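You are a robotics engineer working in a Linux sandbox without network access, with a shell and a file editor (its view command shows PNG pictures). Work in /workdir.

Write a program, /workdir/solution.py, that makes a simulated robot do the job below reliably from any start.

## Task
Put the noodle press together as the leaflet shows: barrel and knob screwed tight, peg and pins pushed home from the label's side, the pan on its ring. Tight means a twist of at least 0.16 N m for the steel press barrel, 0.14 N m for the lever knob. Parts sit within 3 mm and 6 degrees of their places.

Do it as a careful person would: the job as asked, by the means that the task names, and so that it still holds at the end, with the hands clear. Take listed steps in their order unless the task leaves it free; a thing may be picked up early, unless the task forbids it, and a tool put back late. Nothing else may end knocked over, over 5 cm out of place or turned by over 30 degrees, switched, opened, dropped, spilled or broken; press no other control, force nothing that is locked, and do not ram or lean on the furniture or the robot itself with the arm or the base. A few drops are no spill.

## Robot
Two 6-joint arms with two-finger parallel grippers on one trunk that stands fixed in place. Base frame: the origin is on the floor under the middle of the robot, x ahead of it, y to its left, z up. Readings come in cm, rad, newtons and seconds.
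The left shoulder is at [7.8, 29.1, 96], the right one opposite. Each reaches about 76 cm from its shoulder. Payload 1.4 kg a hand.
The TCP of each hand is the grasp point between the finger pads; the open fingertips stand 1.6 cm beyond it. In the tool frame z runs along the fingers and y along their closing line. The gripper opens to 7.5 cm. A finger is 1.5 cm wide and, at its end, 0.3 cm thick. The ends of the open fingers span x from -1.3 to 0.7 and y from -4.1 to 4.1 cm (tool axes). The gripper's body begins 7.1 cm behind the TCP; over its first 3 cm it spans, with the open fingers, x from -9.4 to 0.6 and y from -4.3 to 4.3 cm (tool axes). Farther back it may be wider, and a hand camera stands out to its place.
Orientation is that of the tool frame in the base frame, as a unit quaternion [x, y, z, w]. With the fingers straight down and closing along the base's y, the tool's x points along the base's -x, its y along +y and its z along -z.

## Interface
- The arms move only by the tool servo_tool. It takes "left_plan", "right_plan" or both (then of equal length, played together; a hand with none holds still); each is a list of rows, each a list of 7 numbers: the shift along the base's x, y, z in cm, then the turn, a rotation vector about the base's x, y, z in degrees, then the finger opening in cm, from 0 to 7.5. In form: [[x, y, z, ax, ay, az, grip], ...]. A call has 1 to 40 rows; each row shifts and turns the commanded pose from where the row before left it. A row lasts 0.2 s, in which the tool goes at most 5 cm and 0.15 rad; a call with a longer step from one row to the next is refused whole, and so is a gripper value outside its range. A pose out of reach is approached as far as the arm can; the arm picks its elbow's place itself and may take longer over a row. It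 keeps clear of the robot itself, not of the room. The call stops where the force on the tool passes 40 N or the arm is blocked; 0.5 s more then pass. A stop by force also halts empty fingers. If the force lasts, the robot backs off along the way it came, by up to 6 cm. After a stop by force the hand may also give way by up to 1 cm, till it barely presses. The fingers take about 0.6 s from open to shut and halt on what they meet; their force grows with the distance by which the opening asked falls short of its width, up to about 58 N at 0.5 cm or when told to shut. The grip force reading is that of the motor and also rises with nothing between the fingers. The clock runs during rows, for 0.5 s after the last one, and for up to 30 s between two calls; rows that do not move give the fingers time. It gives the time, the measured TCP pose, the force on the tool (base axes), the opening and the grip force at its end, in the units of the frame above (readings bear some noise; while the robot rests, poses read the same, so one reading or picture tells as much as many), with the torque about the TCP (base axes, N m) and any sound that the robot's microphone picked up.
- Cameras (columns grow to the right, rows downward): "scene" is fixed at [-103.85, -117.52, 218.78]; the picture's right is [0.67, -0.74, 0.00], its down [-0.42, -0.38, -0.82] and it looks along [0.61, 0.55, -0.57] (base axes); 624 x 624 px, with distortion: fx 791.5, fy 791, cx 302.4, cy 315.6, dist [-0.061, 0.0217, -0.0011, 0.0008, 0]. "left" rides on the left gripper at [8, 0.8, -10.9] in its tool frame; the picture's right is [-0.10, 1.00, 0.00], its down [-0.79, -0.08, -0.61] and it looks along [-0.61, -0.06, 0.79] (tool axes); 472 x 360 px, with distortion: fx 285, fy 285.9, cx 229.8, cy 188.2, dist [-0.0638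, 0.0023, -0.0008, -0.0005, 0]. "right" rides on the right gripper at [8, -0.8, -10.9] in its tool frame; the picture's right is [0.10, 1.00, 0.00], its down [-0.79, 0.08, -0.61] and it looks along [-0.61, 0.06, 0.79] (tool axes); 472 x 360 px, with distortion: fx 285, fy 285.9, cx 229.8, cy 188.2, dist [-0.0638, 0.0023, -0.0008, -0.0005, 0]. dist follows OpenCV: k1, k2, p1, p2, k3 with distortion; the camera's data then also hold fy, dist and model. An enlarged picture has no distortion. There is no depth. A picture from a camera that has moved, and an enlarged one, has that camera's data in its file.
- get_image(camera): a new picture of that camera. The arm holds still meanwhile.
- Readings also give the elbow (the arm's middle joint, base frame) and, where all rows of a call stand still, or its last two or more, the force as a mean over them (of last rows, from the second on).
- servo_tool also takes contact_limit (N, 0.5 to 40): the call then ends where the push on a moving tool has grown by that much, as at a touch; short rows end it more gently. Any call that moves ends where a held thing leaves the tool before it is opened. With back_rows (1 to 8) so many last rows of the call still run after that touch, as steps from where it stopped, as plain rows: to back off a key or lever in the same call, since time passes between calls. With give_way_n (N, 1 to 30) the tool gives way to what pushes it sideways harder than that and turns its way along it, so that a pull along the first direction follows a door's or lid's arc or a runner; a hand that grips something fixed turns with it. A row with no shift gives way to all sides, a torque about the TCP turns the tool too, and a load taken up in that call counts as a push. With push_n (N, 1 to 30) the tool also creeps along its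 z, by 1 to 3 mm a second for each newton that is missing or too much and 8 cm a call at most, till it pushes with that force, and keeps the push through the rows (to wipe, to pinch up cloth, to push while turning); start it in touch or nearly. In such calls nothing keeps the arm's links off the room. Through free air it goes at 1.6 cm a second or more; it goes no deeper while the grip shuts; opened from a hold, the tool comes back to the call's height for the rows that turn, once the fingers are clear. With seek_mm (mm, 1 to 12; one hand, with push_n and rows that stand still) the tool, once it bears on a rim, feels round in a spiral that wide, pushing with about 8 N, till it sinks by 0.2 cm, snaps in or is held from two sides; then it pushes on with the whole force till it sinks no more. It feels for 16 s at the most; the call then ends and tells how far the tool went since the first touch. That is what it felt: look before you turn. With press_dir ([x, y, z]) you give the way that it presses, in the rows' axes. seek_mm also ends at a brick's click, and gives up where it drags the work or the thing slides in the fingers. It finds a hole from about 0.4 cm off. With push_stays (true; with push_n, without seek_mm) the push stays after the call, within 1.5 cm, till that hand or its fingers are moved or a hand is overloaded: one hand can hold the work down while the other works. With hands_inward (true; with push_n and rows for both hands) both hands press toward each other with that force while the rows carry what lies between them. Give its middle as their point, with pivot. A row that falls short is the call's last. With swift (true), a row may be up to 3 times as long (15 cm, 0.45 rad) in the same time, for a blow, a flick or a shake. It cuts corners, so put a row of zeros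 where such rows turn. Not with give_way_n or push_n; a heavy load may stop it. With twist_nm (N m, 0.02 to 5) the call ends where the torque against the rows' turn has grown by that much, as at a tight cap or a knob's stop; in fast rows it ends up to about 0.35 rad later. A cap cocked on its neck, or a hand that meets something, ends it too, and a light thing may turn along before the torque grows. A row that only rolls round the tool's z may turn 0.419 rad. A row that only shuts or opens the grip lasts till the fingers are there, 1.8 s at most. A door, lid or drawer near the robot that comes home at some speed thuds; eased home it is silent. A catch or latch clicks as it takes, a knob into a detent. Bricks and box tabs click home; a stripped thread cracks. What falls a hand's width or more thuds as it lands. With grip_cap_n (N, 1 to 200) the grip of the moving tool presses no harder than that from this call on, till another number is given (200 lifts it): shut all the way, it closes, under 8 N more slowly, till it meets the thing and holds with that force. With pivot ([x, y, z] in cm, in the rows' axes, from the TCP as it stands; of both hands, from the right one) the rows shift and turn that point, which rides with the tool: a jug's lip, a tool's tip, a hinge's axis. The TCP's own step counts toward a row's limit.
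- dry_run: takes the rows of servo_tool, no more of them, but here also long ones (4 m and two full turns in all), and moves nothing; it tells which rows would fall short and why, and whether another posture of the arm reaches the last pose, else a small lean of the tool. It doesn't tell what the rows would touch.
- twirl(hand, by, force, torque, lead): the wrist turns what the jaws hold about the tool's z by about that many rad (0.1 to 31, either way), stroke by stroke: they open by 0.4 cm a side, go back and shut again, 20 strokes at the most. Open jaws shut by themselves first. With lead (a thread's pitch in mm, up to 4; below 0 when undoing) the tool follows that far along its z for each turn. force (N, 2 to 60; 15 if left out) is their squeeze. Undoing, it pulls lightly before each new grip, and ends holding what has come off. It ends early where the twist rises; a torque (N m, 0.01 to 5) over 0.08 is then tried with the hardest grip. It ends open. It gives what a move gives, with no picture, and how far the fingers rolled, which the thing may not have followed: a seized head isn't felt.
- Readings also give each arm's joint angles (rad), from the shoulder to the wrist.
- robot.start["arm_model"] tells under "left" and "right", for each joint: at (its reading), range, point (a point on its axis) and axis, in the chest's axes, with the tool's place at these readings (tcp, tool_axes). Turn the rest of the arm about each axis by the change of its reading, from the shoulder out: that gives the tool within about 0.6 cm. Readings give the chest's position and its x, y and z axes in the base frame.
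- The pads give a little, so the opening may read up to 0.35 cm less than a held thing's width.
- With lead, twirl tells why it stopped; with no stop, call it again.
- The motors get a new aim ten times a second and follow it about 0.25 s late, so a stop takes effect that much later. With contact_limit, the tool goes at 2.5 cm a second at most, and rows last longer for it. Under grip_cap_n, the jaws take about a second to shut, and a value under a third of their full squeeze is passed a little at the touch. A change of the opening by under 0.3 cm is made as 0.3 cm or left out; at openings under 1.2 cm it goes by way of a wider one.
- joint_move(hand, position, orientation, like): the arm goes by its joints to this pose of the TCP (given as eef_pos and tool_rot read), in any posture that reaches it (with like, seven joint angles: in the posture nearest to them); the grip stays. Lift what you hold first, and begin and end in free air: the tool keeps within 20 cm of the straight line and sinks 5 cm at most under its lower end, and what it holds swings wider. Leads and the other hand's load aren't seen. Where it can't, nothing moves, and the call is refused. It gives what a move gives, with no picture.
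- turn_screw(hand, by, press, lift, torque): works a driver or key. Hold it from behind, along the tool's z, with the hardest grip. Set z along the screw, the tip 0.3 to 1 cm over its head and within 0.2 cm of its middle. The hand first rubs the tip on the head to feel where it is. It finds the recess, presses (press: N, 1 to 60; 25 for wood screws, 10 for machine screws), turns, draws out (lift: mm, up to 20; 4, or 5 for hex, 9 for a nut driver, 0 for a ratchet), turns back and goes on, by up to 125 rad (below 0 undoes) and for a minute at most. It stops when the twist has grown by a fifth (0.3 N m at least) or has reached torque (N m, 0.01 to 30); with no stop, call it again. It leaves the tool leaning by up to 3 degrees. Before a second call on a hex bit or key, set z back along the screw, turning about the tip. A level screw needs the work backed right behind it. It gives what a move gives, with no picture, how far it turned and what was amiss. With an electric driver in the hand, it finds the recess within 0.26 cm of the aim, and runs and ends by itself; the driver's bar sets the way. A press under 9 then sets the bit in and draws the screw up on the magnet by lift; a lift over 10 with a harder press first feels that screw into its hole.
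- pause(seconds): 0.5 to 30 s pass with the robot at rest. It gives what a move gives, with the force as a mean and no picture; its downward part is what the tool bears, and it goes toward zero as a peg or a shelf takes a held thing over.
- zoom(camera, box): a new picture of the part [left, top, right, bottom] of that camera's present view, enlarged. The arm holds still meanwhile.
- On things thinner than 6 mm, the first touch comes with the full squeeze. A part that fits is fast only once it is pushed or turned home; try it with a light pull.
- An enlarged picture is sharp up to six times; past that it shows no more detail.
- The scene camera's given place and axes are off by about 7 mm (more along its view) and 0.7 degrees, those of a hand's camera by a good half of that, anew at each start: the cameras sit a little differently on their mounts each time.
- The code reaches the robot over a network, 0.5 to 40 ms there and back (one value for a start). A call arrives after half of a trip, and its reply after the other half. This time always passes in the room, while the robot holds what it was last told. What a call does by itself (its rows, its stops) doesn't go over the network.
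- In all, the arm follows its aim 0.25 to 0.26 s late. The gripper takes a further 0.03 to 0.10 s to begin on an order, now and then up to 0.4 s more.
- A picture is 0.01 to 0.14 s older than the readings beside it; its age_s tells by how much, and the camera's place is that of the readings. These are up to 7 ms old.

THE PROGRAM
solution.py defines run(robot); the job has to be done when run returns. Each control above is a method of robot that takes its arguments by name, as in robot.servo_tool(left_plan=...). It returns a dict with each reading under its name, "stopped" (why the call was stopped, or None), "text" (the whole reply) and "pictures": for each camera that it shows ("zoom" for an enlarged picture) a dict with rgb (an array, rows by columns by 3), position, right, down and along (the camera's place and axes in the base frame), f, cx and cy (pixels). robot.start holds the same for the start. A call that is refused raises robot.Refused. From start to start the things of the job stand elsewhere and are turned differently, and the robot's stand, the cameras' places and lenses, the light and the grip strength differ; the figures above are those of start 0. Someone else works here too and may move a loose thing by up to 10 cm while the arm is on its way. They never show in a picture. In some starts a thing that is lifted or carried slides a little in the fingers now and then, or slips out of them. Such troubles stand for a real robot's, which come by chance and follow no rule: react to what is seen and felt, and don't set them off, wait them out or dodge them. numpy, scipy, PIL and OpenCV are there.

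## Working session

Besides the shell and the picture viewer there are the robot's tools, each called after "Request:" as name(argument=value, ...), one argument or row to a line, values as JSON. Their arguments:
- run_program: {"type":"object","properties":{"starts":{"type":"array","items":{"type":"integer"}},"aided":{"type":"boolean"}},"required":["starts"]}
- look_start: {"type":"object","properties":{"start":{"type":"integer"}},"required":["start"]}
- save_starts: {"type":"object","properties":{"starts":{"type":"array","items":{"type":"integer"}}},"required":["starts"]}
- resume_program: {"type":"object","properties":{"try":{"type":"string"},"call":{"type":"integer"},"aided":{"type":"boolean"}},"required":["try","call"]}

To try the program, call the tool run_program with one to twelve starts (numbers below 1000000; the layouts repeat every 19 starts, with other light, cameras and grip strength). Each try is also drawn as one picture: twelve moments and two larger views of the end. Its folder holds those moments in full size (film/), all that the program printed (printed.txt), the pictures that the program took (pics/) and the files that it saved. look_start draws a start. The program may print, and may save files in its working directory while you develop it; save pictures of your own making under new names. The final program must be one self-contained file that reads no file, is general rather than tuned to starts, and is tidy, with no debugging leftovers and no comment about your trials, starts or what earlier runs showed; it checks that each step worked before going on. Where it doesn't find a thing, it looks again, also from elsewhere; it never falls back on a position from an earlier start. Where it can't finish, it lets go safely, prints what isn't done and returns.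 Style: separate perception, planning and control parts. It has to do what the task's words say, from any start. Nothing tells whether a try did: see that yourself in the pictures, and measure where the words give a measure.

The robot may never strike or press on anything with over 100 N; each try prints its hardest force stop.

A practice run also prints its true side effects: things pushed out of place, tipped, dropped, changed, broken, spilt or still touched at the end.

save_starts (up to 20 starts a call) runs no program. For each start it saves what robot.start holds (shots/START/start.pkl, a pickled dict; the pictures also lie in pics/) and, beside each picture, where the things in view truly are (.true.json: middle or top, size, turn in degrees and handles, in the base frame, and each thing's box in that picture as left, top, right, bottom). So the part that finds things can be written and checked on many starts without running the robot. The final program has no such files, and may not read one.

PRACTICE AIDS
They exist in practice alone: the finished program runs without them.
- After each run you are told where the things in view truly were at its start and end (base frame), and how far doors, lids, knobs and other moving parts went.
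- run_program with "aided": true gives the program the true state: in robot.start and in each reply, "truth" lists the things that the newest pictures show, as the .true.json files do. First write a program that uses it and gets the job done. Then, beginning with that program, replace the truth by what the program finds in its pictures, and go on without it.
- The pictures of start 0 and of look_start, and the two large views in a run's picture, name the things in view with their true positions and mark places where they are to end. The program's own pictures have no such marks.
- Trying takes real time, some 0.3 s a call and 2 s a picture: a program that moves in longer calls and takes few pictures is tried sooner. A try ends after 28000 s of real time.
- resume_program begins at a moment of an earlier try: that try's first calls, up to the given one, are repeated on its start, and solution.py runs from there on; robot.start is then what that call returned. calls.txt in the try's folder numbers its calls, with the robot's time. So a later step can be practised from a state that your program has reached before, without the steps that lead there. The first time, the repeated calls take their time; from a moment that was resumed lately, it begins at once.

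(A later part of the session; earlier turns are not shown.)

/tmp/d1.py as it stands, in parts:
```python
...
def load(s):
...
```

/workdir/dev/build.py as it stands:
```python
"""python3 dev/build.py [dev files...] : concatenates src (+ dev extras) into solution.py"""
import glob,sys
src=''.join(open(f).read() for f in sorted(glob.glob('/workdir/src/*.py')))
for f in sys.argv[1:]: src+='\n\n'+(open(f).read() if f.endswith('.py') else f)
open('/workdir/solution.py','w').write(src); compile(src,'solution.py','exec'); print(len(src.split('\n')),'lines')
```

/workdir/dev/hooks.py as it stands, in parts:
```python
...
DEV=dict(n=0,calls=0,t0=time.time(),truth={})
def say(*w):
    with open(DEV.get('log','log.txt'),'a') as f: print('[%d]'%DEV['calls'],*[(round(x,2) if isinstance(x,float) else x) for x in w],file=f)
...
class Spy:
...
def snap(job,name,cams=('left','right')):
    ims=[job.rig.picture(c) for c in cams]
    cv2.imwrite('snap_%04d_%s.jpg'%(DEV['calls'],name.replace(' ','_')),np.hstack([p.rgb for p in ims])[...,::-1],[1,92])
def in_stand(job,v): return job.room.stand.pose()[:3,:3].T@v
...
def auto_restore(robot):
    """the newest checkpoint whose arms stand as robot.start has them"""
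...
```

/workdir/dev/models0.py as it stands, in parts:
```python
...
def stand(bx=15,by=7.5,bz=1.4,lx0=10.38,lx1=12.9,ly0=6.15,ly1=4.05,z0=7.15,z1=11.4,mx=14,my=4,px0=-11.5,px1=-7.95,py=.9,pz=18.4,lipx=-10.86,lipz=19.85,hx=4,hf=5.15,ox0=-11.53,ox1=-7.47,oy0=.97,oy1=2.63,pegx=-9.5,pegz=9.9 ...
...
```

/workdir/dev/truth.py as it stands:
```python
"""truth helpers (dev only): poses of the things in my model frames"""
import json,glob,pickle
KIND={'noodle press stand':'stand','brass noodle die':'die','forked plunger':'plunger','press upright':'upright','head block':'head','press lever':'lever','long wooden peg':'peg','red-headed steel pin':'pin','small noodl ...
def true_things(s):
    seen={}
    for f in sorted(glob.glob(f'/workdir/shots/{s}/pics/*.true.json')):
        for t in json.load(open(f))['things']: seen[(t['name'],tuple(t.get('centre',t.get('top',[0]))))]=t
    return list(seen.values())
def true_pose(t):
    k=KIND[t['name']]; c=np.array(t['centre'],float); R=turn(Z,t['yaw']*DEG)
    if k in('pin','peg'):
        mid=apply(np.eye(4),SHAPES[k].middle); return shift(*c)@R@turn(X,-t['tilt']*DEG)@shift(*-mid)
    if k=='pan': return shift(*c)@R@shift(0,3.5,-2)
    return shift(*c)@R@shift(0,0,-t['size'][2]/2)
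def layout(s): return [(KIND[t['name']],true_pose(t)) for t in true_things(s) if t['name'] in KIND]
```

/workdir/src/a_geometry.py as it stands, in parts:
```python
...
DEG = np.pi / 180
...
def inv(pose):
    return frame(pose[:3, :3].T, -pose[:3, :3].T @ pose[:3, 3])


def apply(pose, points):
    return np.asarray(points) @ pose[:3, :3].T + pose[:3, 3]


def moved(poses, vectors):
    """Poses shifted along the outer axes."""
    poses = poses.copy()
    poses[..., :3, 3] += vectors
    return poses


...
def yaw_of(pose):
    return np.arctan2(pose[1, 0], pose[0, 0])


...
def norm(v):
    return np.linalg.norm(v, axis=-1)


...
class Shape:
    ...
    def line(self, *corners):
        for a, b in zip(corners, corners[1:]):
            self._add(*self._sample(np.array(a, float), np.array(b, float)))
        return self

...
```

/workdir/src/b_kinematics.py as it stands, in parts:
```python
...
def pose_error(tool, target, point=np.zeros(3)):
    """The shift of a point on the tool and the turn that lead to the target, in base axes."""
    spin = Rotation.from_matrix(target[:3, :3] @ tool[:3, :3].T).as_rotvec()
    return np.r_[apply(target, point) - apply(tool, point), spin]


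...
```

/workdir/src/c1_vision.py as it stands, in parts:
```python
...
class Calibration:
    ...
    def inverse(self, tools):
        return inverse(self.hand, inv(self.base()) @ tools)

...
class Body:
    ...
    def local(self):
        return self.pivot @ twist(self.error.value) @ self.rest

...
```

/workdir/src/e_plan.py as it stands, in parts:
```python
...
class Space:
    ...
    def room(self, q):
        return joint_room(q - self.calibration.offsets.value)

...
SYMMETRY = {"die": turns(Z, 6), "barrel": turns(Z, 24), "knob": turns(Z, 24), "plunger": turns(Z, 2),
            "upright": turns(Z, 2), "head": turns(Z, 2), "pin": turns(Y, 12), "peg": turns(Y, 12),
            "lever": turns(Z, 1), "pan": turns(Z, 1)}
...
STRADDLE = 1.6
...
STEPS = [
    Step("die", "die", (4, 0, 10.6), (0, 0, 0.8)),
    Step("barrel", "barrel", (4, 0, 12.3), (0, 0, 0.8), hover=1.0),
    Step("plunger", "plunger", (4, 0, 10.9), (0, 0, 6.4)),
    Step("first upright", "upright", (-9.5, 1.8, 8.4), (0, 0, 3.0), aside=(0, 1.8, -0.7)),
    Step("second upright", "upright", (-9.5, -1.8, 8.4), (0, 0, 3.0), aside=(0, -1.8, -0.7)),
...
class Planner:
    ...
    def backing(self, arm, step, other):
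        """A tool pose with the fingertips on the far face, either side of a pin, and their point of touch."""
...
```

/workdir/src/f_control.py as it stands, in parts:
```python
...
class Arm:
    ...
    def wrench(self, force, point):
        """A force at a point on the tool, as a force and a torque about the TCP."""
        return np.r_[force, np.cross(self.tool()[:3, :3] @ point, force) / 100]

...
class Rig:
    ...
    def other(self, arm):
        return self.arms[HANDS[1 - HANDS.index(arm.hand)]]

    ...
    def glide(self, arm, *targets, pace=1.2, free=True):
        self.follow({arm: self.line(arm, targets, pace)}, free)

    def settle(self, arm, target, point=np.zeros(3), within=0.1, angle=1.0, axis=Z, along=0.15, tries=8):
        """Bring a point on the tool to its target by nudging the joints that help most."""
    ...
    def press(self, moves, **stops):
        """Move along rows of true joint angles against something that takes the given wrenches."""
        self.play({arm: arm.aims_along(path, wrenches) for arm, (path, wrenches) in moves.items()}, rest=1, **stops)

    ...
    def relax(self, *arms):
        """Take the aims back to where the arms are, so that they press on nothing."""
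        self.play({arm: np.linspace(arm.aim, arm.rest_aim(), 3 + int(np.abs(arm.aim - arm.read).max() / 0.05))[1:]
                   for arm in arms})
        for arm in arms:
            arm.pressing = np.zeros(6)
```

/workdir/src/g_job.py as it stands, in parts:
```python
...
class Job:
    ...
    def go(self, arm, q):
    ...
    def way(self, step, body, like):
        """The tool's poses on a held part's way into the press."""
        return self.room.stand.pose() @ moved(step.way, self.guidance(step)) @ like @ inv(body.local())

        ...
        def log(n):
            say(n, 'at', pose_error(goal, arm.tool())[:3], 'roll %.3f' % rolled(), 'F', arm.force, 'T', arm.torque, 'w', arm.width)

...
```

Request:
run_program(
  starts=[1,3,9,12,14,16],
)

```text
start 1: the program ran to its end; ended at 1279 s after 793 calls; force stops 0; side effects: none; picture: runs/023_start1/film.png
truly, at the start (base frame, cm): noodle press stand middle [54.1, 26.9, 83.9], turned 94.0 degrees; brass noodle die middle [31.6, 51.6, 75.2], turned -62.0 degrees; forked plunger middle [60.4, 7.5, 79.0], turned 64.0 degrees; press upright middle [31.9, -4.3, 82.5], turned -28.0 degrees; press upright middle [65.6, -12.3, 82.5], turned -102.0 degrees; head block middle [67.7, 1.0, 74.9], turned -164.0 degrees; press lever middle [34.5, 22.0, 75.3], turned -109.0 degrees; long wooden peg middle [44.8, 1.9, 74.6], turned 5.0 degrees; red-headed steel pin middle [55.4, -13.0, 74.6], turned -114.0 degrees; red-headed steel pin middle [49.3, -20.5, 74.6], turned -123.0 degrees; small noodle pan middle [59.0, 62.0, 76.0], turned 5.0 degrees; steel press barrel middle [44.6, 49.3, 76.5], turned -71.0 degrees; lever knob middle [40.3, -18.2, 75.7], turned -148.0 degrees; pin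 rest middle [39.5, -5.0, 75.0], turned -90.0 degrees; slotted block middle [57.0, -2.0, 75.3], turned -90.0 degrees
truly, at the end (base frame, cm): noodle press stand middle [41.7, 23.1, 83.9], turned -156.0 degrees; brass noodle die middle [38.0, 21.5, 85.9], turned -157.0 degrees; forked plunger middle [38.0, 21.5, 90.1], turned 22.0 degrees; press upright middle [51.1, 25.3, 91.0], turned 24.0 degrees; press upright middle [49.6, 28.6, 91.0], turned 24.0 degrees; head block middle [67.7, 1.0, 74.9], turned -164.0 degrees; press lever middle [40.4, 72.6, 75.3], turned -91.0 degrees; long wooden peg middle [50.4, 6.5, 74.6], turned -86.0 degrees; red-headed steel pin middle [55.4, -13.0, 74.6], turned -114.0 degrees; red-headed steel pin middle [49.3, -20.5, 74.6], turned -123.0 degrees; small noodle pan middle [59.0, 62.0, 76.0], turned 5.0 degrees; steel press barrel middle [38.0, 21.5, 89.0], turned -62.0 degrees; lever knob middle [40.3, -18.2, 75.7], turned -148.0 degrees; pin rest middle [39.5, -5.0, 75.0], turned -90.0 degrees; slotted block middle [57.0, -2.0, 75.3], turned -90.0 degrees; noodle press leaflet middle [84.6, 17.2, 87.3], turned -87.0 degrees
Stuck('no grasp of the peg reaches the press')
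END 793 5

start 3: the program ran to its end; ended at 836 s after 419 calls; force stops 0; side effects: np peg is still touched; picture: runs/023_start3/film.png
truly, at the start (base frame, cm): noodle press stand middle [55.5, 28.0, 83.9], turned -90.0 degrees; brass noodle die middle [36.5, 18.5, 75.2], turned -77.0 degrees; forked plunger middle [68.1, 19.8, 79.0], turned 118.0 degrees; press upright middle [69.3, 3.5, 82.5], turned -97.0 degrees; press upright middle [31.9, 8.1, 82.5], turned 28.0 degrees; head block middle [54.7, -10.1, 74.9], turned -9.0 degrees; press lever middle [43.8, 26.5, 75.3], turned -84.0 degrees; long wooden peg middle [46.8, -6.8, 74.6], turned 14.0 degrees; red-headed steel pin middle [39.0, 0.0, 75.6], turned -90.0 degrees; red-headed steel pin middle [32.6, -10.9, 74.6], turned -98.0 degrees; small noodle pan middle [48.6, 65.1, 76.0], turned 111.0 degrees; steel press barrel middle [38.1, 50.5, 76.5], turned 31.0 degrees; lever knob middle [40.3, -13.6, 75.7], turned -7.0 degrees; pin rest middle [39.5, 0.0, 75.0], turned -90.0 degrees; slotted block middle [57.0, 3.0, 75.3], turned -90.0 degrees
truly, at the end (base frame, cm): noodle press stand middle [42.3, 24.2, 83.9], turned -162.0 degrees; brass noodle die middle [38.5, 22.9, 85.9], turned -102.0 degrees; forked plunger middle [38.5, 22.9, 90.1], turned -162.0 degrees; press upright middle [50.8, 28.9, 91.0], turned -162.0 degrees; press upright middle [51.9, 25.4, 91.0], turned 18.0 degrees; head block middle [54.7, -10.1, 74.9], turned -9.0 degrees; press lever middle [57.2, 54.5, 75.3], turned -158.0 degrees; long wooden peg middle [47.8, 38.1, 84.1], turned -162.0 degrees; red-headed steel pin middle [39.0, 0.0, 75.6], turned -90.0 degrees; small noodle pan middle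 [48.6, 65.1, 76.0], turned 111.0 degrees; steel press barrel middle [38.5, 22.9, 89.0], turned 140.0 degrees; lever knob middle [40.3, -13.6, 75.7], turned -7.0 degrees; pin rest middle [39.5, 0.0, 75.0], turned -90.0 degrees; noodle press leaflet middle [84.4, 24.0, 87.3], turned -94.0 degrees
RuntimeError('regrasp')
END 419 5

start 9: the program ran to its end; ended at 762 s after 375 calls; force stops 0; side effects: none; picture: runs/023_start9/film.png
truly, at the start (base frame, cm): noodle press stand middle [54.4, 28.2, 83.9], turned -91.0 degrees; brass noodle die middle [58.7, 52.4, 75.2], turned -169.0 degrees; forked plunger middle [41.3, 37.8, 79.0], turned -4.0 degrees; press upright middle [69.9, 16.9, 82.5], turned 119.0 degrees; press upright middle [68.6, 23.1, 82.5], turned -12.0 degrees; head block middle [53.1, -12.0, 74.9], turned 174.0 degrees; press lever middle [36.4, 55.6, 75.3], turned 81.0 degrees; long wooden peg middle [46.5, -14.6, 74.6], turned -12.0 degrees; red-headed steel pin middle [33.7, -14.1, 74.6], turned 108.0 degrees; red-headed steel pin middle [33.7, -5.1, 74.6], turned -165.0 degrees; small noodle pan middle [54.1, 71.3, 76.0], turned -75.0 degrees; steel press barrel middle [66.9, 55.2, 76.5], turned 18.0 degrees; lever knob middle [34.3, 20.0, 75.7], turned 87.0 degrees; pin rest middle [39.5, 0.0, 75.0], turned -90.0 degrees; slotted block middle [57.0, 3.0, 75.3], turned -90.0 degrees
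truly, at the end (base frame, cm): noodle press stand middle [41.3, 24.4, 83.9], turned -162.0 degrees; brass noodle die middle [37.5, 23.1, 85.9], turned 137.0 degrees; forked plunger middle [37.5, 23.1, 90.0], turned 19.0 degrees; press upright middle [50.9, 25.6, 91.0], turned 18.0 degrees; press upright middle [68.6, 23.1, 82.5], turned -12.0 degrees; head block middle [53.1, -12.0, 74.9], turned 174.0 degrees; press lever middle [36.4, 55.6, 75.3], turned 81.0 degrees; long wooden peg middle [46.5, -14.6, 74.6], turned -12.0 degrees; red-headed steel pin middle [33.7, -14.1, 74.6], turned 108.0 degrees; red-headed steel pin middle [33.7, -5.1, 74.6], turned -165.0 degrees; small noodle pan middle [54.1, 71.3, 76.0], turned -75.0 degrees; steel press barrel middle [37.5, 23.1, 89.0], turned -162.0 degrees; lever knob middle [45.6, 54.8, 75.7], turned 99.0 degrees; pin rest middle [39.5, 0.0, 75.0], turned -90.0 degrees; slotted block middle [57.0, 3.0, 75.3], turned -90.0 degrees; noodle press leaflet middle [86.0, 27.0, 87.3], turned -90.0 degrees
Stuck('no way to take the upright')
END 375 4

start 12: the program ran to its end; ended at 1074 s after 523 calls; force stops 0; side effects: none; picture: runs/023_start12/film.png
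truly, at the start (base frame, cm): noodle press stand middle [50.5, 18.0, 83.9], turned -90.0 degrees; brass noodle die middle [28.8, 38.2, 75.2], turned -154.0 degrees; forked plunger middle [39.3, 27.8, 79.0], turned -13.0 degrees; press upright middle [63.7, -0.9, 82.5], turned -150.0 degrees; press upright middle [66.0, 14.2, 82.5], turned -99.0 degrees; head block middle [64.5, -24.5, 74.9], turned -14.0 degrees; press lever middle [30.3, 18.9, 75.3], turned -102.0 degrees; long wooden peg middle [39.0, 17.5, 74.6], turned -171.0 degrees; red-headed steel pin middle [44.7, -24.1, 74.6], turned -43.0 degrees; red-headed steel pin middle [27.1, -5.4, 74.6], turned -123.0 degrees; small noodle pan middle [53.7, 45.9, 76.0], turned -20.0 degrees; steel press barrel middle [38.9, 50.2, 76.5], turned 56.0 degrees; lever knob middle [26.4, -18.4, 75.7], turned 130.0 degrees; pin rest middle [34.5, -10.0, 75.0], turned -90.0 degrees; slotted block middle [52.0, -7.0, 75.3], turned -90.0 degrees
truly, at the end (base frame, cm): noodle press stand middle [43.8, 30.5, 79.6], turned -96.0 degrees; brass noodle die middle [50.1, 26.7, 76.6], turned -85.0 degrees; forked plunger middle [54.2, 27.1, 76.3], turned 95.0 degrees; press upright middle [52.1, 39.2, 79.9], turned -96.0 degrees; press upright middle [52.0, 39.1, 76.4], turned -97.0 degrees; press lever middle [36.0, 63.4, 75.3], turned -112.0 degrees; long wooden peg middle [46.1, 39.9, 85.3], turned -127.0 degrees; red-headed steel pin middle [27.1, -5.4, 74.6], turned -123.0 degrees; small noodle pan middle [49.4, 55.0, 76.0], turned -135.0 degrees; steel press barrel middle [53.1, 27.0, 76.4], turned -80.0 degrees; lever knob middle [26.4, -18.4, 75.7], turned 130.0 degrees; pin rest middle [34.5, -10.0, 75.0],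 turned -90.0 degrees; slotted block middle [52.0, -7.0, 75.3], turned -90.0 degrees
RuntimeError("can't find the stand and the peg")
END 523 5

start 14: the program ran to its end; ended at 1047 s after 533 calls; force stops 0; side effects: np peg is still touched; picture: runs/023_start14/film.png
truly, at the start (base frame, cm): noodle press stand middle [48.1, 32.6, 83.9], turned 0.0 degrees; brass noodle die middle [35.3, 65.5, 75.2], turned -70.0 degrees; forked plunger middle [46.0, 57.3, 79.0], turned 173.0 degrees; press upright middle [43.0, 14.5, 82.5], turned -179.0 degrees; press upright middle [51.6, 19.3, 82.5], turned 9.0 degrees; head block middle [61.0, 12.1, 74.9], turned 9.0 degrees; press lever middle [50.0, 48.2, 75.3], turned 16.0 degrees; long wooden peg middle [31.7, 10.8, 74.6], turned -85.0 degrees; red-headed steel pin middle [46.5, -7.2, 74.6], turned -69.0 degrees; red-headed steel pin middle [46.0, -15.0, 74.6], turned 38.0 degrees; small noodle pan middle [50.2, 74.4, 76.0], turned 110.0 degrees; steel press barrel middle [30.8, 46.1, 76.5], turned 177.0 degrees; lever knob middle [65.1, -9.6, 75.7], turned 42.0 degrees; pin rest middle [29.5, 0.0, 75.0], turned -90.0 degrees; slotted block middle [47.0, 3.0, 75.3], turned -90.0 degrees
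truly, at the end (base frame, cm): noodle press stand middle [36.3, 27.6, 83.9], turned -165.0 degrees; brass noodle die middle [32.5, 26.6, 85.9], turned -46.0 degrees; forked plunger middle [32.5, 26.6, 90.0], turned -166.0 degrees; press upright middle [46.0, 28.2, 91.0], turned -165.0 degrees; press upright middle [45.1, 31.7, 91.0], turned 15.0 degrees; head block middle [61.0, 12.1, 74.9], turned 9.0 degrees; press lever middle [37.3, -8.9, 75.3], turned -90.0 degrees; long wooden peg middle [20.8, 53.0, 100.2], turned 148.0 degrees; red-headed steel pin middle [46.5, -7.2, 74.6], turned -69.0 degrees; red-headed steel pin middle [46.0, -15.0, 74.6], turned 38.0 degrees; small noodle pan middle [50.2, 74.4, 76.0], turned 110.0 degrees; steel press barrel middle [32.5, 26.6, 89.0], turned -33.0 degrees; lever knob middle [65.1, -9.6, 75.7], turned 42.0 degrees; slotted block middle [47.0, 3.0, 75.3], turned -90.0 degrees; pin rest middle [29.5, 0.0, 75.0], turned -90.0 degrees
Stuck('no way to take the peg')
END 533 5

start 16: the program ran to its end; ended at 1328 s after 823 calls; force stops 0; side effects: none; picture: runs/023_start16/film.png
truly, at the start (base frame, cm): noodle press stand middle [51.2, 23.5, 83.9], turned 40.0 degrees; brass noodle die middle [33.8, 50.8, 75.2], turned 117.0 degrees; forked plunger middle [27.9, 65.5, 79.0], turned -18.0 degrees; press upright middle [30.0, -20.6, 82.5], turned -173.0 degrees; press upright middle [48.9, -8.7, 82.5], turned -163.0 degrees; head block middle [49.6, -20.5, 74.9], turned -47.0 degrees; press lever middle [31.2, 24.8, 75.3], turned -92.0 degrees; long wooden peg middle [28.1, -8.2, 74.6], turned -176.0 degrees; red-headed steel pin middle [27.5, 18.6, 74.6], turned 1.0 degrees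; red-headed steel pin middle [41.8, -14.4, 74.6], turned 13.0 degrees; small noodle pan middle [63.2, 60.3, 76.0], turned 48.0 degrees; steel press barrel middle [44.3, 44.6, 76.5], turned 78.0 degrees; lever knob middle [70.3, -6.9, 75.7], turned 176.0 degrees; pin rest middle [34.5, -5.0, 75.0], turned -90.0 degrees; slotted block middle [52.0, -2.0, 75.3], turned -90.0 degrees
truly, at the end (base frame, cm): noodle press stand middle [41.0, 23.6, 83.9], turned -155.0 degrees; brass noodle die middle [37.4, 21.9, 85.9], turned 24.0 degrees; forked plunger middle [37.4, 21.9, 90.0], turned 25.0 degrees; press upright middle [48.9, 29.2, 91.0], turned -155.0 degrees; press upright middle [50.4, 25.9, 91.0], turned -155.0 degrees; head block middle [49.6, -20.5, 74.9], turned -47.0 degrees; press lever middle [47.1, 56.2, 75.3], turned 136.0 degrees; long wooden peg middle [50.5, 5.4, 74.6], turned -89.0 degrees; red-headed steel pin middle [30.7, 58.9, 74.6], turned 90.0 degrees; small noodle pan middle [63.2, 60.3, 76.0], turned 48.0 degrees; steel press barrel middle [37.4, 21.9, 89.0], turned 98.0 degrees; lever knob middle [70.3, -6.9, 75.7], turned 176.0 degrees; pin rest middle [34.5, -5.0, 75.0], turned -90.0 degrees; slotted block middle [52.0, -2.0, 75.3], turned -90.0 degrees; noodle press leaflet middle [81.0, 18.4, 87.3], turned -89.0 degrees
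Stuck('no grasp of the peg reaches the press')
END 823 5
```

```bash
cd /workdir; cat > dev/sum.sh <<'E'
#!/bin/bash
# short summary of a batch: dev/sum.sh 023
for d in /workdir/runs/$1_start*; do echo "== $(basename $d): $(grep CHECKPOINT $d/log.txt | sed 's/\[\([0-9]*\)\] CHECKPOINT \(.*\) real.*/\2@\1/' | tail -${2:-3} | tr '\n' ',')"; grep -E "TROUBLE|SLID|heard|^[A-Za-z.<>_]*(Error|Stuck|Halted|Refused)" $d/log.txt | cut -c1-${4:-150} | head -${3:-12}; done
E
chmod +x dev/sum.sh; dev/sum.sh 023
```

```text
== 023_start1: plunger@247,first upright@275,second upright@323,
[405] TROUBLE no grasp of the peg reaches the press
[483] TROUBLE no grasp of the peg reaches the press
[561] TROUBLE no grasp of the peg reaches the press
[641] TROUBLE no grasp of the peg reaches the press
[715] TROUBLE no grasp of the peg reaches the press
[793] TROUBLE no grasp of the peg reaches the press
<run_path>.Stuck: no grasp of the peg reaches the press
== 023_start12: first upright@309,second upright@350,peg loose@387,
[74] SLID pan 0.68 1.92 [-0.14  0.03 -0.48 -0.01  0.17  0.01] down [-0.02  0.01  1.  ]
[399] TROUBLE stopped in row 2 (left hand): the arm was blocked; the commanded pose is now the measured one
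[406] SLID peg 0.55 0.94 [-0.07 -0.01  0.38  0.   -0.06 -0.01] down [-0.12  0.46  0.88]
[410] TROUBLE the stand is not where it was
[412] TROUBLE stopped in row 9 (left hand): the held thing left the tool; the commanded pose is now the measured one
RuntimeError: can't find the stand and the peg
== 023_start14: first upright@373,second upright@401,peg loose@481,
[197] TROUBLE the stand is not where it was
[493] TROUBLE stopped in row 3 (left hand): the arm was blocked; the commanded pose is now the measured one
[529] TROUBLE no way to take the peg
[530] TROUBLE no way to take the peg
[531] TROUBLE no way to take the peg
[532] TROUBLE no way to take the peg
[533] TROUBLE no way to take the peg
<run_path>.Stuck: no way to take the peg
== 023_start16: plunger@289,first upright@321,second upright@348,
[435] TROUBLE no grasp of the peg reaches the press
[512] TROUBLE no grasp of the peg reaches the press
[595] TROUBLE no grasp of the peg reaches the press
[669] TROUBLE no grasp of the peg reaches the press
[747] TROUBLE no grasp of the peg reaches the press
[823] TROUBLE no grasp of the peg reaches the press
<run_path>.Stuck: no grasp of the peg reaches the press
== 023_start3: plunger@322,first upright@355,second upright@385,
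[419] SLID peg 0.77 0.98 [-0.25 -0.01  0.45  0.   -0.05 -0.  ] down [-0.01  0.5   0.86]
RuntimeError: regrasp
== 023_start9: barrel@257,plunger@286,first upright@370,
[98] TROUBLE the barrel is not where it was
[158] TROUBLE the barrel is not where it was
[205] SLID barrel 0.7 0.74 [ 0.24  0.01  0.58 -0.   -0.04 -0.  ] down [-0.01  0.01  1.  ]
[370] TROUBLE no way to take the upright
[371] TROUBLE no way to take the upright
[372] TROUBLE no way to take the upright
[373] TROUBLE no way to take the upright
[374] TROUBLE no way to take the upright
[375] TROUBLE no way to take the upright
<run_path>.Stuck: no way to take the upright
```

```bash
cd /workdir; sed -n '/CHECKPOINT second upright/,/search/p' runs/023_start12/log.txt | cut -c1-190 | sed 's/ slack.*//' | head -60; ls runs/023_start12 | grep -E "snap|peg"
```

```text
[350] CHECKPOINT second upright real 830 s
[350] fetch peg left 1.94 [ 0.  0. -1.]
[353] refind peg 0.75 105 [-0.1   0.04  0.  ]
[356] grip peg left 1.48 [ 0.1  -0.05  0.06 -0.   -0.01  0.01]
[357] line up peg 1.03
[362] hold peg 0.71 0.56 [-0.09  0.02  0.24 -0.   -0.03 -0.  ] down [0.   0.5  0.87]
[362] measure [(0.68, 238), (0.74, 154)] stand [ 0.15 -0.07 -0.04  0.    0.   -0.  ] part [-0.18 -0.01  0.25  0.    0.01 -0.  ]
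[369] measure [(0.68, 236), (0.74, 154)] stand [ 0.   -0.01 -0.03  0.    0.   -0.  ] part [-0.02 -0.   -0.03  0.    0.01  0.  ]
[369] miss [ 0.01  0.07 -0.05] [ 0.22 -0.06 -0.56]
[370] push 0.0 at [-0.28 -8.23 -0.22] [-1.1   0.45  1.13] F [ 0.82 -2.2   3.  ]
[371] push 0.0 at [-0.31 -8.23 -0.22] [-2.07  0.6   1.94] F [-6.56 -0.54 -2.59]
[371] inserted peg short by 8.23
[379] measure [(0.69, 236), (0.72, 150)] stand [ 0.02  0.05  0.   -0.    0.    0.  ] part [ 0.1  -0.01  0.08  0.   -0.05  0.  ]
[379] miss [ 0.26 -0.14  0.58] [ 2.64  0.02 -1.36]
[382] measure [(0.7, 256), (0.75, 154)] stand [ 0.04  0.02 -0.06 -0.    0.    0.  ] part [ 0.04  0.   -0.03 -0.   -0.02  0.  ]
[382] miss [-0.04 -0.01  0.04] [ 1.2  -0.13 -0.42]
[383] push 0.0 at [-0.11 -8.11 -0.11] [-1.31 -0.07  1.15] F [ 2.44 -1.51  0.99]
[384] push 0.0 at [-0.3  -7.9  -0.31] [-1.04 -0.11  1.21] F [ 6.11 -4.62  1.48]
[385] push 0.0 at [-0.37 -7.84 -0.4 ] [-1.42 -0.09  1.46] F [ 4.9  -4.72  1.79]
[385] inserted peg short by 7.84
[387] measure [(0.73, 316), (0.75, 149)] stand [-0.01 -0.16  0.    0.    0.   -0.  ] part [-0.01 -0.01 -0.08  0.    0.01  0.  ]
[387] pin at [-0.15 -7.96 -0.16]
[387] CHECKPOINT peg loose real 902 s
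[394] drive 0 at [-1.51 -3.69 -1.24] [-6.16  1.12  4.13] F [ 4.29 -9.76  1.26] back [-0.86  1.24 -0.81] F [-11.38  -0.26  -3.15]
[395] drive 5 at [-1.49 -3.45 -1.23] [-5.95  1.13  4.03] F [  4.11 -14.28   1.51] back [-0.54  0.99 -1.01] F [-12.11   3.15  -3.1 ]
[396] drive 10 at [-1.46 -3.21 -1.18] [-5.65  1.17  3.83] F [  4.45 -17.59   1.75] back [-0.59  0.78 -0.5 ] F [-0.51 11.8  -2.68]
[397] drive 15 at [-1.41 -2.85 -1.06] [-5.22  1.33  3.38] F [  3.65 -21.18   0.84] back [-0.54  0.51  0.31] F [-10.02  13.37  -3.55]
[398] drive 20 at [-1.33 -2.64 -1.03] [-5.03  1.35  3.07] F [  2.69 -25.9    1.41] back [ 0.18  0.27 -1.04] F [-4.29 17.72  0.52]
[399] !! ['left hand out of reach, approached as far as the arm can: row 1 (row 1: the arm would meet the other arm; short by 0.5 cm and 0.017 rad)'] stopped in row 2 (left hand): the arm wa
[399] TROUBLE stopped in row 2 (left hand): the arm was blocked; the commanded pose is now the measured one
[400] line up peg 1.18
[406] SLID peg 0.55 0.94 [-0.07 -0.01  0.38  0.   -0.06 -0.01] down [-0.12  0.46  0.88]
[406] line up peg 1.3
[410] hold peg 0.59 0.53 [ 0.06 -0.    0.1   0.   -0.05 -0.  ] down [-0.17  0.47  0.87]
[410] measure [(0.39, 297), (0.61, 118)] stand [ 0.   -0.45  0.55 -0.01 -0.01  0.09] part [ 0.15  0.01 -0.12  0.   -0.1  -0.01]
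[410] TROUBLE the stand is not where it was
[411] search ['stand'] 3
ck_peg_loose.pkl
fit_0112_peg.jpg
fit_0118_peg.jpg
fit_0124_peg.jpg
fit_0353_peg.jpg
fit_0362_peg.jpg
fit_0369_peg.jpg
fit_0379_peg.jpg
fit_0382_peg.jpg
fit_0387_peg.jpg
fit_0406_peg.jpg
fit_0410_peg.jpg
snap_0393_backing.jpg
```

```bash
cd /workdir && sed -n '/CHECKPOINT second upright/,$p' runs/023_start14/log.txt | cut -c1-190 | sed 's/ slack.*//' | grep -v measure | head -70; sed -n '/CHECKPOINT second upright/,$p' runs/023_start1/log.txt | cut -c1-150 | head -8
```

```text
[401] CHECKPOINT second upright real 934 s
[401] relay peg left [35.44 53.56  0.79] 4.11
[404] refind peg 0.64 116 [-0.   -0.09 -0.  ]
[407] grip peg left 1.48 [-0.02  0.07  0.02  0.    0.01  0.  ]
[411] hold peg 0.81 0.25 [-0.05  0.03 -0.07 -0.    0.03  0.01] down [-0.22  0.    0.97]
[417] refind peg 0.66 115 [-0.25 -0.17  0.01]
[417] fetch peg left 1.77 [ 0.  0. -1.]
[419] refind peg 0.77 103 [-0.07  0.16 -0.01]
[422] grip peg left 1.48 [-0.06  0.05  0.03 -0.    0.01 -0.01]
[423] line up peg 0.92
[427] hold peg 0.74 0.58 [-0.15  0.05  0.13 -0.   -0.05  0.01] down [-0.    0.5   0.87]
[438] miss [ 0.   -0.01 -0.12] [ 0.07  0.45 -0.75]
[447] miss [-0.02 -0.02 -0.08] [ 0.16  0.58 -0.68]
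[448] push 0.0 at [-0.29 -8.28 -0.07] [-1.09 -0.72  1.35] F [-3.65 -3.25 -0.9 ]
[449] push 0.0 at [-0.27 -8.22 -0.11] [-1.81 -0.77  2.1 ] F [-4.31 -3.67 -0.2 ]
[449] inserted peg short by 8.22
[457] miss [ 0.01 -0.06  0.  ] [-0.21 -0.16 -0.01]
[458] push 0.0 at [-0.34 -8.25 -0.14] [-1.21  0.25  0.72] F [-3.02 -3.56 -1.  ]
[459] push 0.0 at [-0.28 -8.23 -0.12] [-2.19  0.28  1.72] F [-4.98 -3.14 -1.7 ]
[459] inserted peg short by 8.23
[464] miss [ 0.03 -0.04  0.03] [0.11 0.03 0.17]
[465] push 0.0 at [-0.27 -8.24 -0.12] [-1.13  0.19  0.3 ] F [-3.78 -3.31 -1.7 ]
[466] push 0.0 at [-0.28 -8.17 -0.14] [-1.84  0.18  0.68] F [-3.89 -2.33 -1.4 ]
[466] inserted peg short by 8.17
[473] miss [-0.   -0.14 -0.01] [-0.03 -0.27 -0.15]
[474] push 0.0 at [-0.39 -8.35  0.04] [-0.78  0.58  1.22] F [-2.94 -4.31 -0.5 ]
[475] push 0.0 at [-0.4  -8.37  0.07] [-1.94  1.03  1.99] F [-3.92 -4.11 -0.1 ]
[475] inserted peg short by 8.37
[479] miss [-0.02 -0.01  0.01] [ 0.16 -0.29  0.18]
[481] pin at [ 0.   -8.98  0.03]
[481] CHECKPOINT peg loose real 1050 s
[489] drive 0 at [-2.52 -5.96 -1.42] [-9.61  2.02  8.85] F [ -3.16 -14.69   0.41] back [-1.29  2.1  -0.26] F [11.3  12.62  4.56]
[490] drive 5 at [-2.55 -5.79 -1.48] [-8.9   1.22  9.58] F [  5.27 -17.92   0.62] back [-1.19  1.92 -0.19] F [ 9.27 16.69  4.3 ]
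[491] drive 10 at [-2.47 -5.62 -1.47] [-8.79  1.21  9.19] F [  0.89 -22.57   2.32] back [-1.11  1.74 -0.13] F [13.44 22.98  4.9 ]
[492] drive 15 at [-2.48 -5.41 -1.47] [-8.47  1.22  8.95] F [  0.29 -26.61   2.56] back [-0.99  1.57 -0.07] F [ 7.62 24.36  4.86]
[494] search ['peg'] 3
[511] found [('pin', array([45.02, -7.43, -1.21]), np.float64(1.0)), ('barrel', array([30.79, 27.63,  2.66]), np.float64(1.0))]
[511] search ['peg'] 4
[529] found [('barrel', array([30.79, 27.63,  2.66]), np.float64(1.0)), ('peg', array([25.93, 16.87, -1.3 ]), np.float64(1.0))]
[529] TROUBLE no way to take the peg
[530] TROUBLE no way to take the peg
[531] TROUBLE no way to take the peg
[532] TROUBLE no way to take the peg
[533] TROUBLE no way to take the peg
[533] Traceback (most recent call last):
  File "solution.py", line 2524, in run
    if step.name not in job.room.seated: job.persist(job.install,step); checkpoint(job,step.name)
                                         ~~~~~~~~~~~^^^^^^^^^^^^^^^^^^
  File "solution.py", line 2423, in persist
    return action(*arguments)
  File "solution.py", line 2382, in install
    arm = next((a for a in self.arms.values() if a.held), None) or self.fetch(step)
                                                                   ~~~~~~~~~~^^^^^^
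  File "solution.py", line 2214, in fetch
    self.relay(bodies[0], place_of(self.room.stand.pose())[None])
    ~~~~~~~~~~^^^^^^^^^^^^^^^^^^^^^^^^^^^^^^^^^^^^^^^^^^^^^^^^^^^
  File "solution.py", line 2158, in relay
    raise Stuck("no way to take the " + body.kind)
<run_path>.Stuck: no way to take the peg

[323] CHECKPOINT second upright real 790 s
[323] relay peg right [41.82  8.18 -1.18] 33.97
[325] refind peg 0.7 81 [-0.06  0.09  0.01]
[330] grip peg right 1.45 [ 0.13  0.04 -0.01  0.01 -0.    0.  ]
[333] hold peg 0.83 0.13 [-0.03  0.   -0.08 -0.   -0.01 -0.  ] down [0.29 0.01 0.96]
[342] refind peg 0.75 88 [-0.05 -0.05  0.  ]
[342] relay peg left [37.32  8.18 -1.18] 33.13
[345] refind peg 0.75 101 [ 0.14  0.   -0.  ]
```

```bash
cd /workdir && python3 -c "
import cv2,numpy as np
a=[cv2.imread('runs/023_start12/'+f) for f in ('fit_0369_peg.jpg','fit_0387_peg.jpg','snap_0393_backing.jpg')]
cv2.imwrite('/tmp/v.png',cv2.resize(np.vstack(a),None,fx=1.3,fy=1.3,interpolation=cv2.INTER_CUBIC))"
```

```text
(no output)
```

View /tmp/v.png

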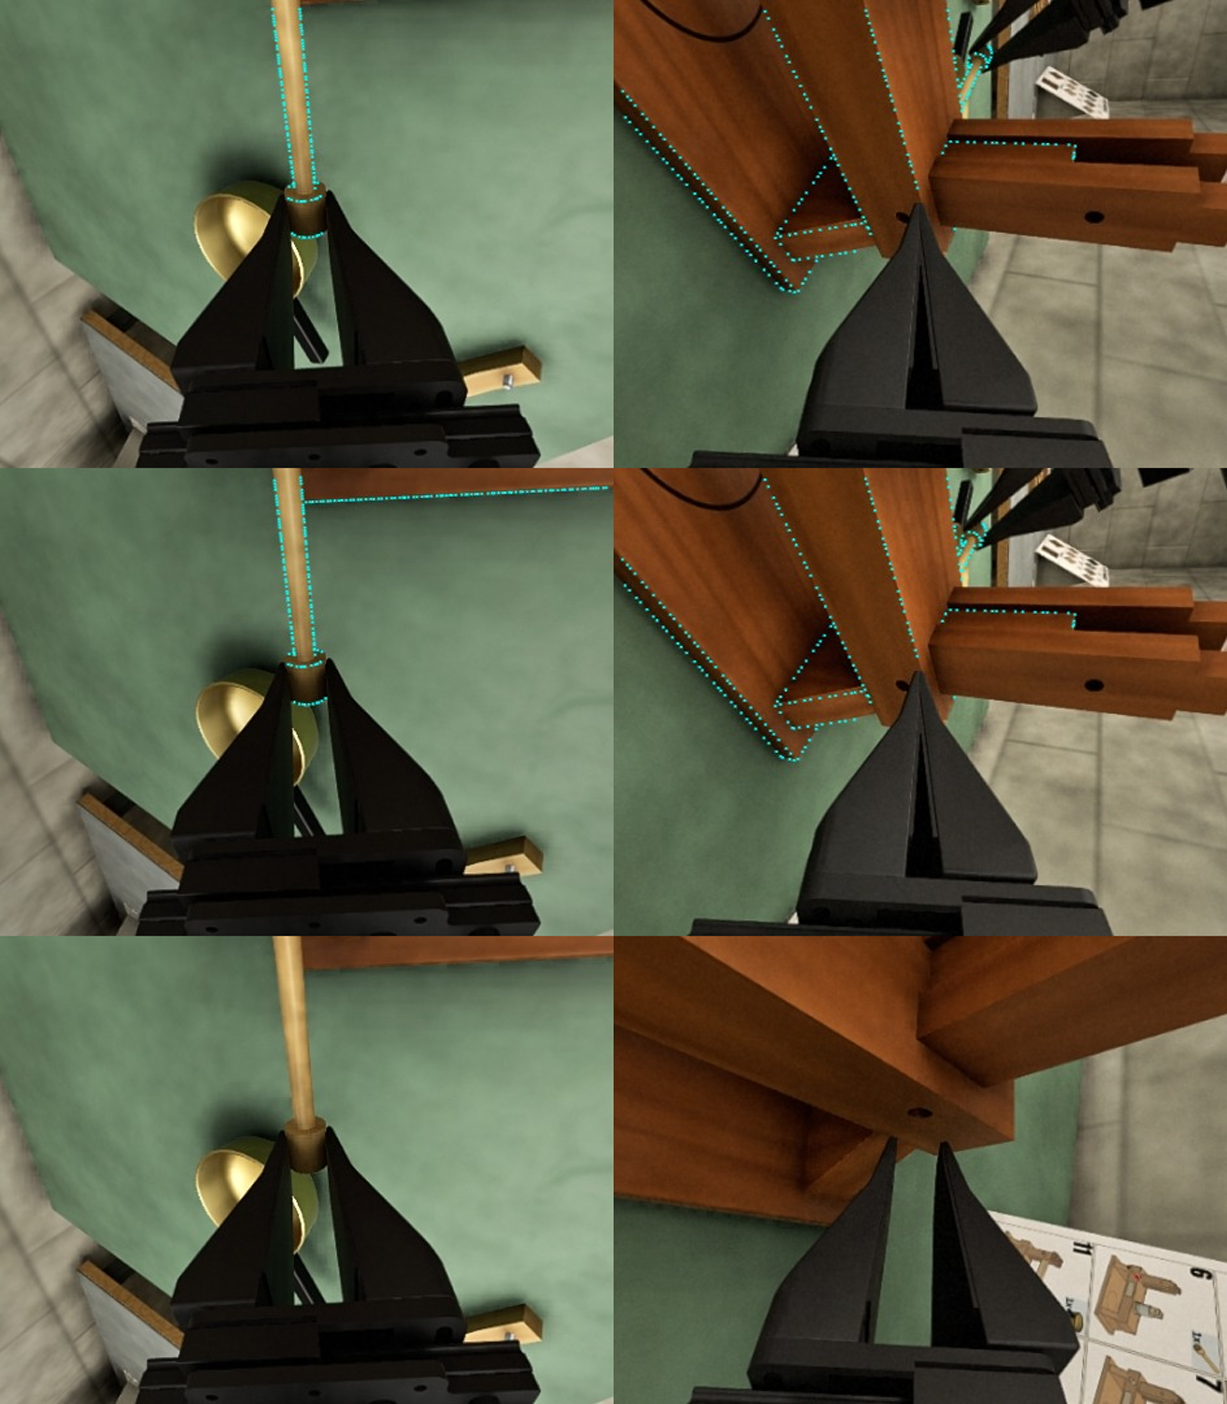

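```bash
cd /workdir
python3 - <<'E'
import json,glob
f=sorted(glob.glob('/workdir/shots/3/pics/*.true.json'))[0]
print([t for t in json.load(open(f))['things'] if 'peg' in t['name'] or 'stand' in t['name']])
E
cat >> dev/hooks.py <<'E'

def truth_log(job,kinds,cam='scene'):
    job.rig.robot.get_image(camera=cam); T=DEV['last'].get('truth') or []
    T=T['things'] if isinstance(T,dict) else T
    st=[t for t in T if KIND.get(t['name'])=='stand']
    if not st: return say('truth: no stand',[t['name'] for t in T])
    S=true_pose(st[0]); out=[]
    for t in T:
        if KIND.get(t['name']) in kinds:
            P=inv(S)@true_pose(t)
            if norm(P[:2,3])<25: out+=[KIND[t['name']],P[:3,3],'yaw %.0f tilt %s'%(yaw_of(P)/DEG,t.get('tilt'))]
    say('TRUTH stand',st[0]['centre'],st[0]['yaw'],st[0].get('tilt'),*out)
E
cat > dev/exp3.py <<'E'
def run(robot):
    robot=Spy(robot)
    try:
        job=auto_restore(robot); self=job; step=STEPS[5]; arm=job.arms['left']; other=job.arms['right']; body=arm.held; stand=job.room.stand
        like=min(SYMMETRY['peg'],key=lambda l:norm(pose_error(arm.tool(),job.way(step,body,l)[1])[3:]))
        truth_log(job,['peg'])
        inward, tip = stand.pose()[:3, :3] @ step.inward, apply(body.local() @ inv(like), step.tip)
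        goal = self.way(step, body, like)[-1]
        tool, touch = self.planner.backing(other, step, arm.calibration.inverse(np.array([arm.tool(), goal])))
        say('backer',(inv(stand.pose())@tool)[:3,:3].T,'pusher',(inv(stand.pose())@goal)[:3,:3].T)
        other.grip = STRADDLE
        self.go(other, other.calibration.inverse(moved(tool, 4.0 * inward)))
        self.rig.glide(other, moved(tool, 0.5 * inward), pace=0.8)
        self.rig.settle(other, moved(tool, 0.3 * inward), touch, within=0.2, angle=2.0, axis=inward, along=0.25, tries=3)
        force,balance=0.0,0.0
        def state():
            return pose_error(goal, arm.tool(), tip)[:3]@inward, pose_error(tool, other.tool(), touch)[:3]@inward
        at,back=state()
        for k in range(26):
            ahead=min(at-back*(back>0)+0.4,0.2)
            self.rig.press({a: (self.rig.line(a, [pose], 0.3)[-1:].repeat(3, 0), a.wrench(f * inward, point))
                            for a, pose, point, f in ((arm, moved(goal,ahead*inward), tip, force), (other, tool, touch, -force-balance))})
            was=at-back*(back>0); at,back=state()
            say("drive", force, balance, "at", in_stand(self, pose_error(goal, arm.tool(), tip)[:3]), in_stand(self, pose_error(goal, arm.tool())[3:]) / DEG,
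                "F", in_stand(self, arm.force), "back", in_stand(self, pose_error(tool, other.tool(), touch)[:3]), "F", in_stand(self, other.force))
            if k%3==2: truth_log(job,['peg'])
            balance=float(np.clip(balance+3*back,-4,6))
            if at-back*(back>0)-was<0.2: force+=2.0
            if force>26 or back>1.5: break
        snap(self,'driven'); self.rig.relax(arm,other); truth_log(job,['peg'])
    except Exception as e: say(traceback.format_exc()); print(repr(e))
E
python3 dev/build.py dev/hooks.py dev/exp3.py
```

```text
[{'name': 'noodle press stand', 'centre': [55.5, 28.0, 83.9], 'size': [30.0, 15.0, 19.9], 'yaw': -90.0, 'tilt': 0, 'foot_top_z': [74.0, 93.9], 'box': [210, 151, 408, 265]}, {'name': 'long wooden peg', 'centre': [46.8, -6.8, 74.6], 'size': [1.6, 10.2, 1.6], 'yaw': 14.0, 'tilt': 3, 'foot_top_z': [73.6, 75.7], 'box': [68, 166, 121, 191]}]
2557 lines
```

Request:
resume_program(
  try="023_start12",
  call=387,
  aided=true,
)

```text
start 12: the program ran to its end; ended at 839 s after 44 calls; force stops 0; side effects: np base is still touched; np peg is still touched; picture: runs/024_start12/film.png
truly, at the start (base frame, cm): noodle press stand middle [50.5, 18.0, 83.9], turned -90.0 degrees; brass noodle die middle [28.8, 38.2, 75.2], turned -154.0 degrees; forked plunger middle [39.3, 27.8, 79.0], turned -13.0 degrees; press upright middle [63.7, -0.9, 82.5], turned -150.0 degrees; press upright middle [66.0, 14.2, 82.5], turned -99.0 degrees; head block middle [64.5, -24.5, 74.9], turned -14.0 degrees; press lever middle [30.3, 18.9, 75.3], turned -102.0 degrees; long wooden peg middle [39.0, 17.5, 74.6], turned -171.0 degrees; red-headed steel pin middle [44.7, -24.1, 74.6], turned -43.0 degrees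; red-headed steel pin middle [27.1, -5.4, 74.6], turned -123.0 degrees; small noodle pan middle [53.7, 45.9, 76.0], turned -20.0 degrees; steel press barrel middle [38.9, 50.2, 76.5], turned 56.0 degrees; lever knob middle [26.4, -18.4, 75.7], turned 130.0 degrees; pin rest middle [34.5, -10.0, 75.0], turned -90.0 degrees; slotted block middle [52.0, -7.0, 75.3], turned -90.0 degrees
truly, at the end (base frame, cm): noodle press stand middle [42.0, 23.7, 83.9], turned -161.0 degrees; brass noodle die middle [38.2, 22.3, 85.9], turned -162.0 degrees; forked plunger middle [38.2, 22.4, 90.1], turned 19.0 degrees; press upright middle [50.4, 28.5, 91.0], turned -161.0 degrees; press upright middle [51.6, 25.1, 91.0], turned -160.0 degrees; press lever middle [36.0, 63.4, 75.3], turned -112.0 degrees; long wooden peg middle [50.7, 27.5, 84.0], turned -160.0 degrees; red-headed steel pin middle [44.7, -24.1, 74.6], turned -43.0 degrees; red-headed steel pin middle [27.1, -5.4, 74.6], turned -123.0 degrees; small noodle pan middle [49.4, 55.0, 76.0], turned -135.0 degrees; steel press barrel middle [38.2, 22.3, 89.0], turned 134.0 degrees; lever knob middle [26.4, -18.4, 75.7], turned 130.0 degrees; noodle press leaflet middle [80.3, 8.9, 87.3], turned -93.0 degrees; slotted block middle [52.0, -7.0, 75.3], turned -90.0 degrees; pin rest middle [34.5, -10.0, 75.0], turned -90.0 degrees
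```

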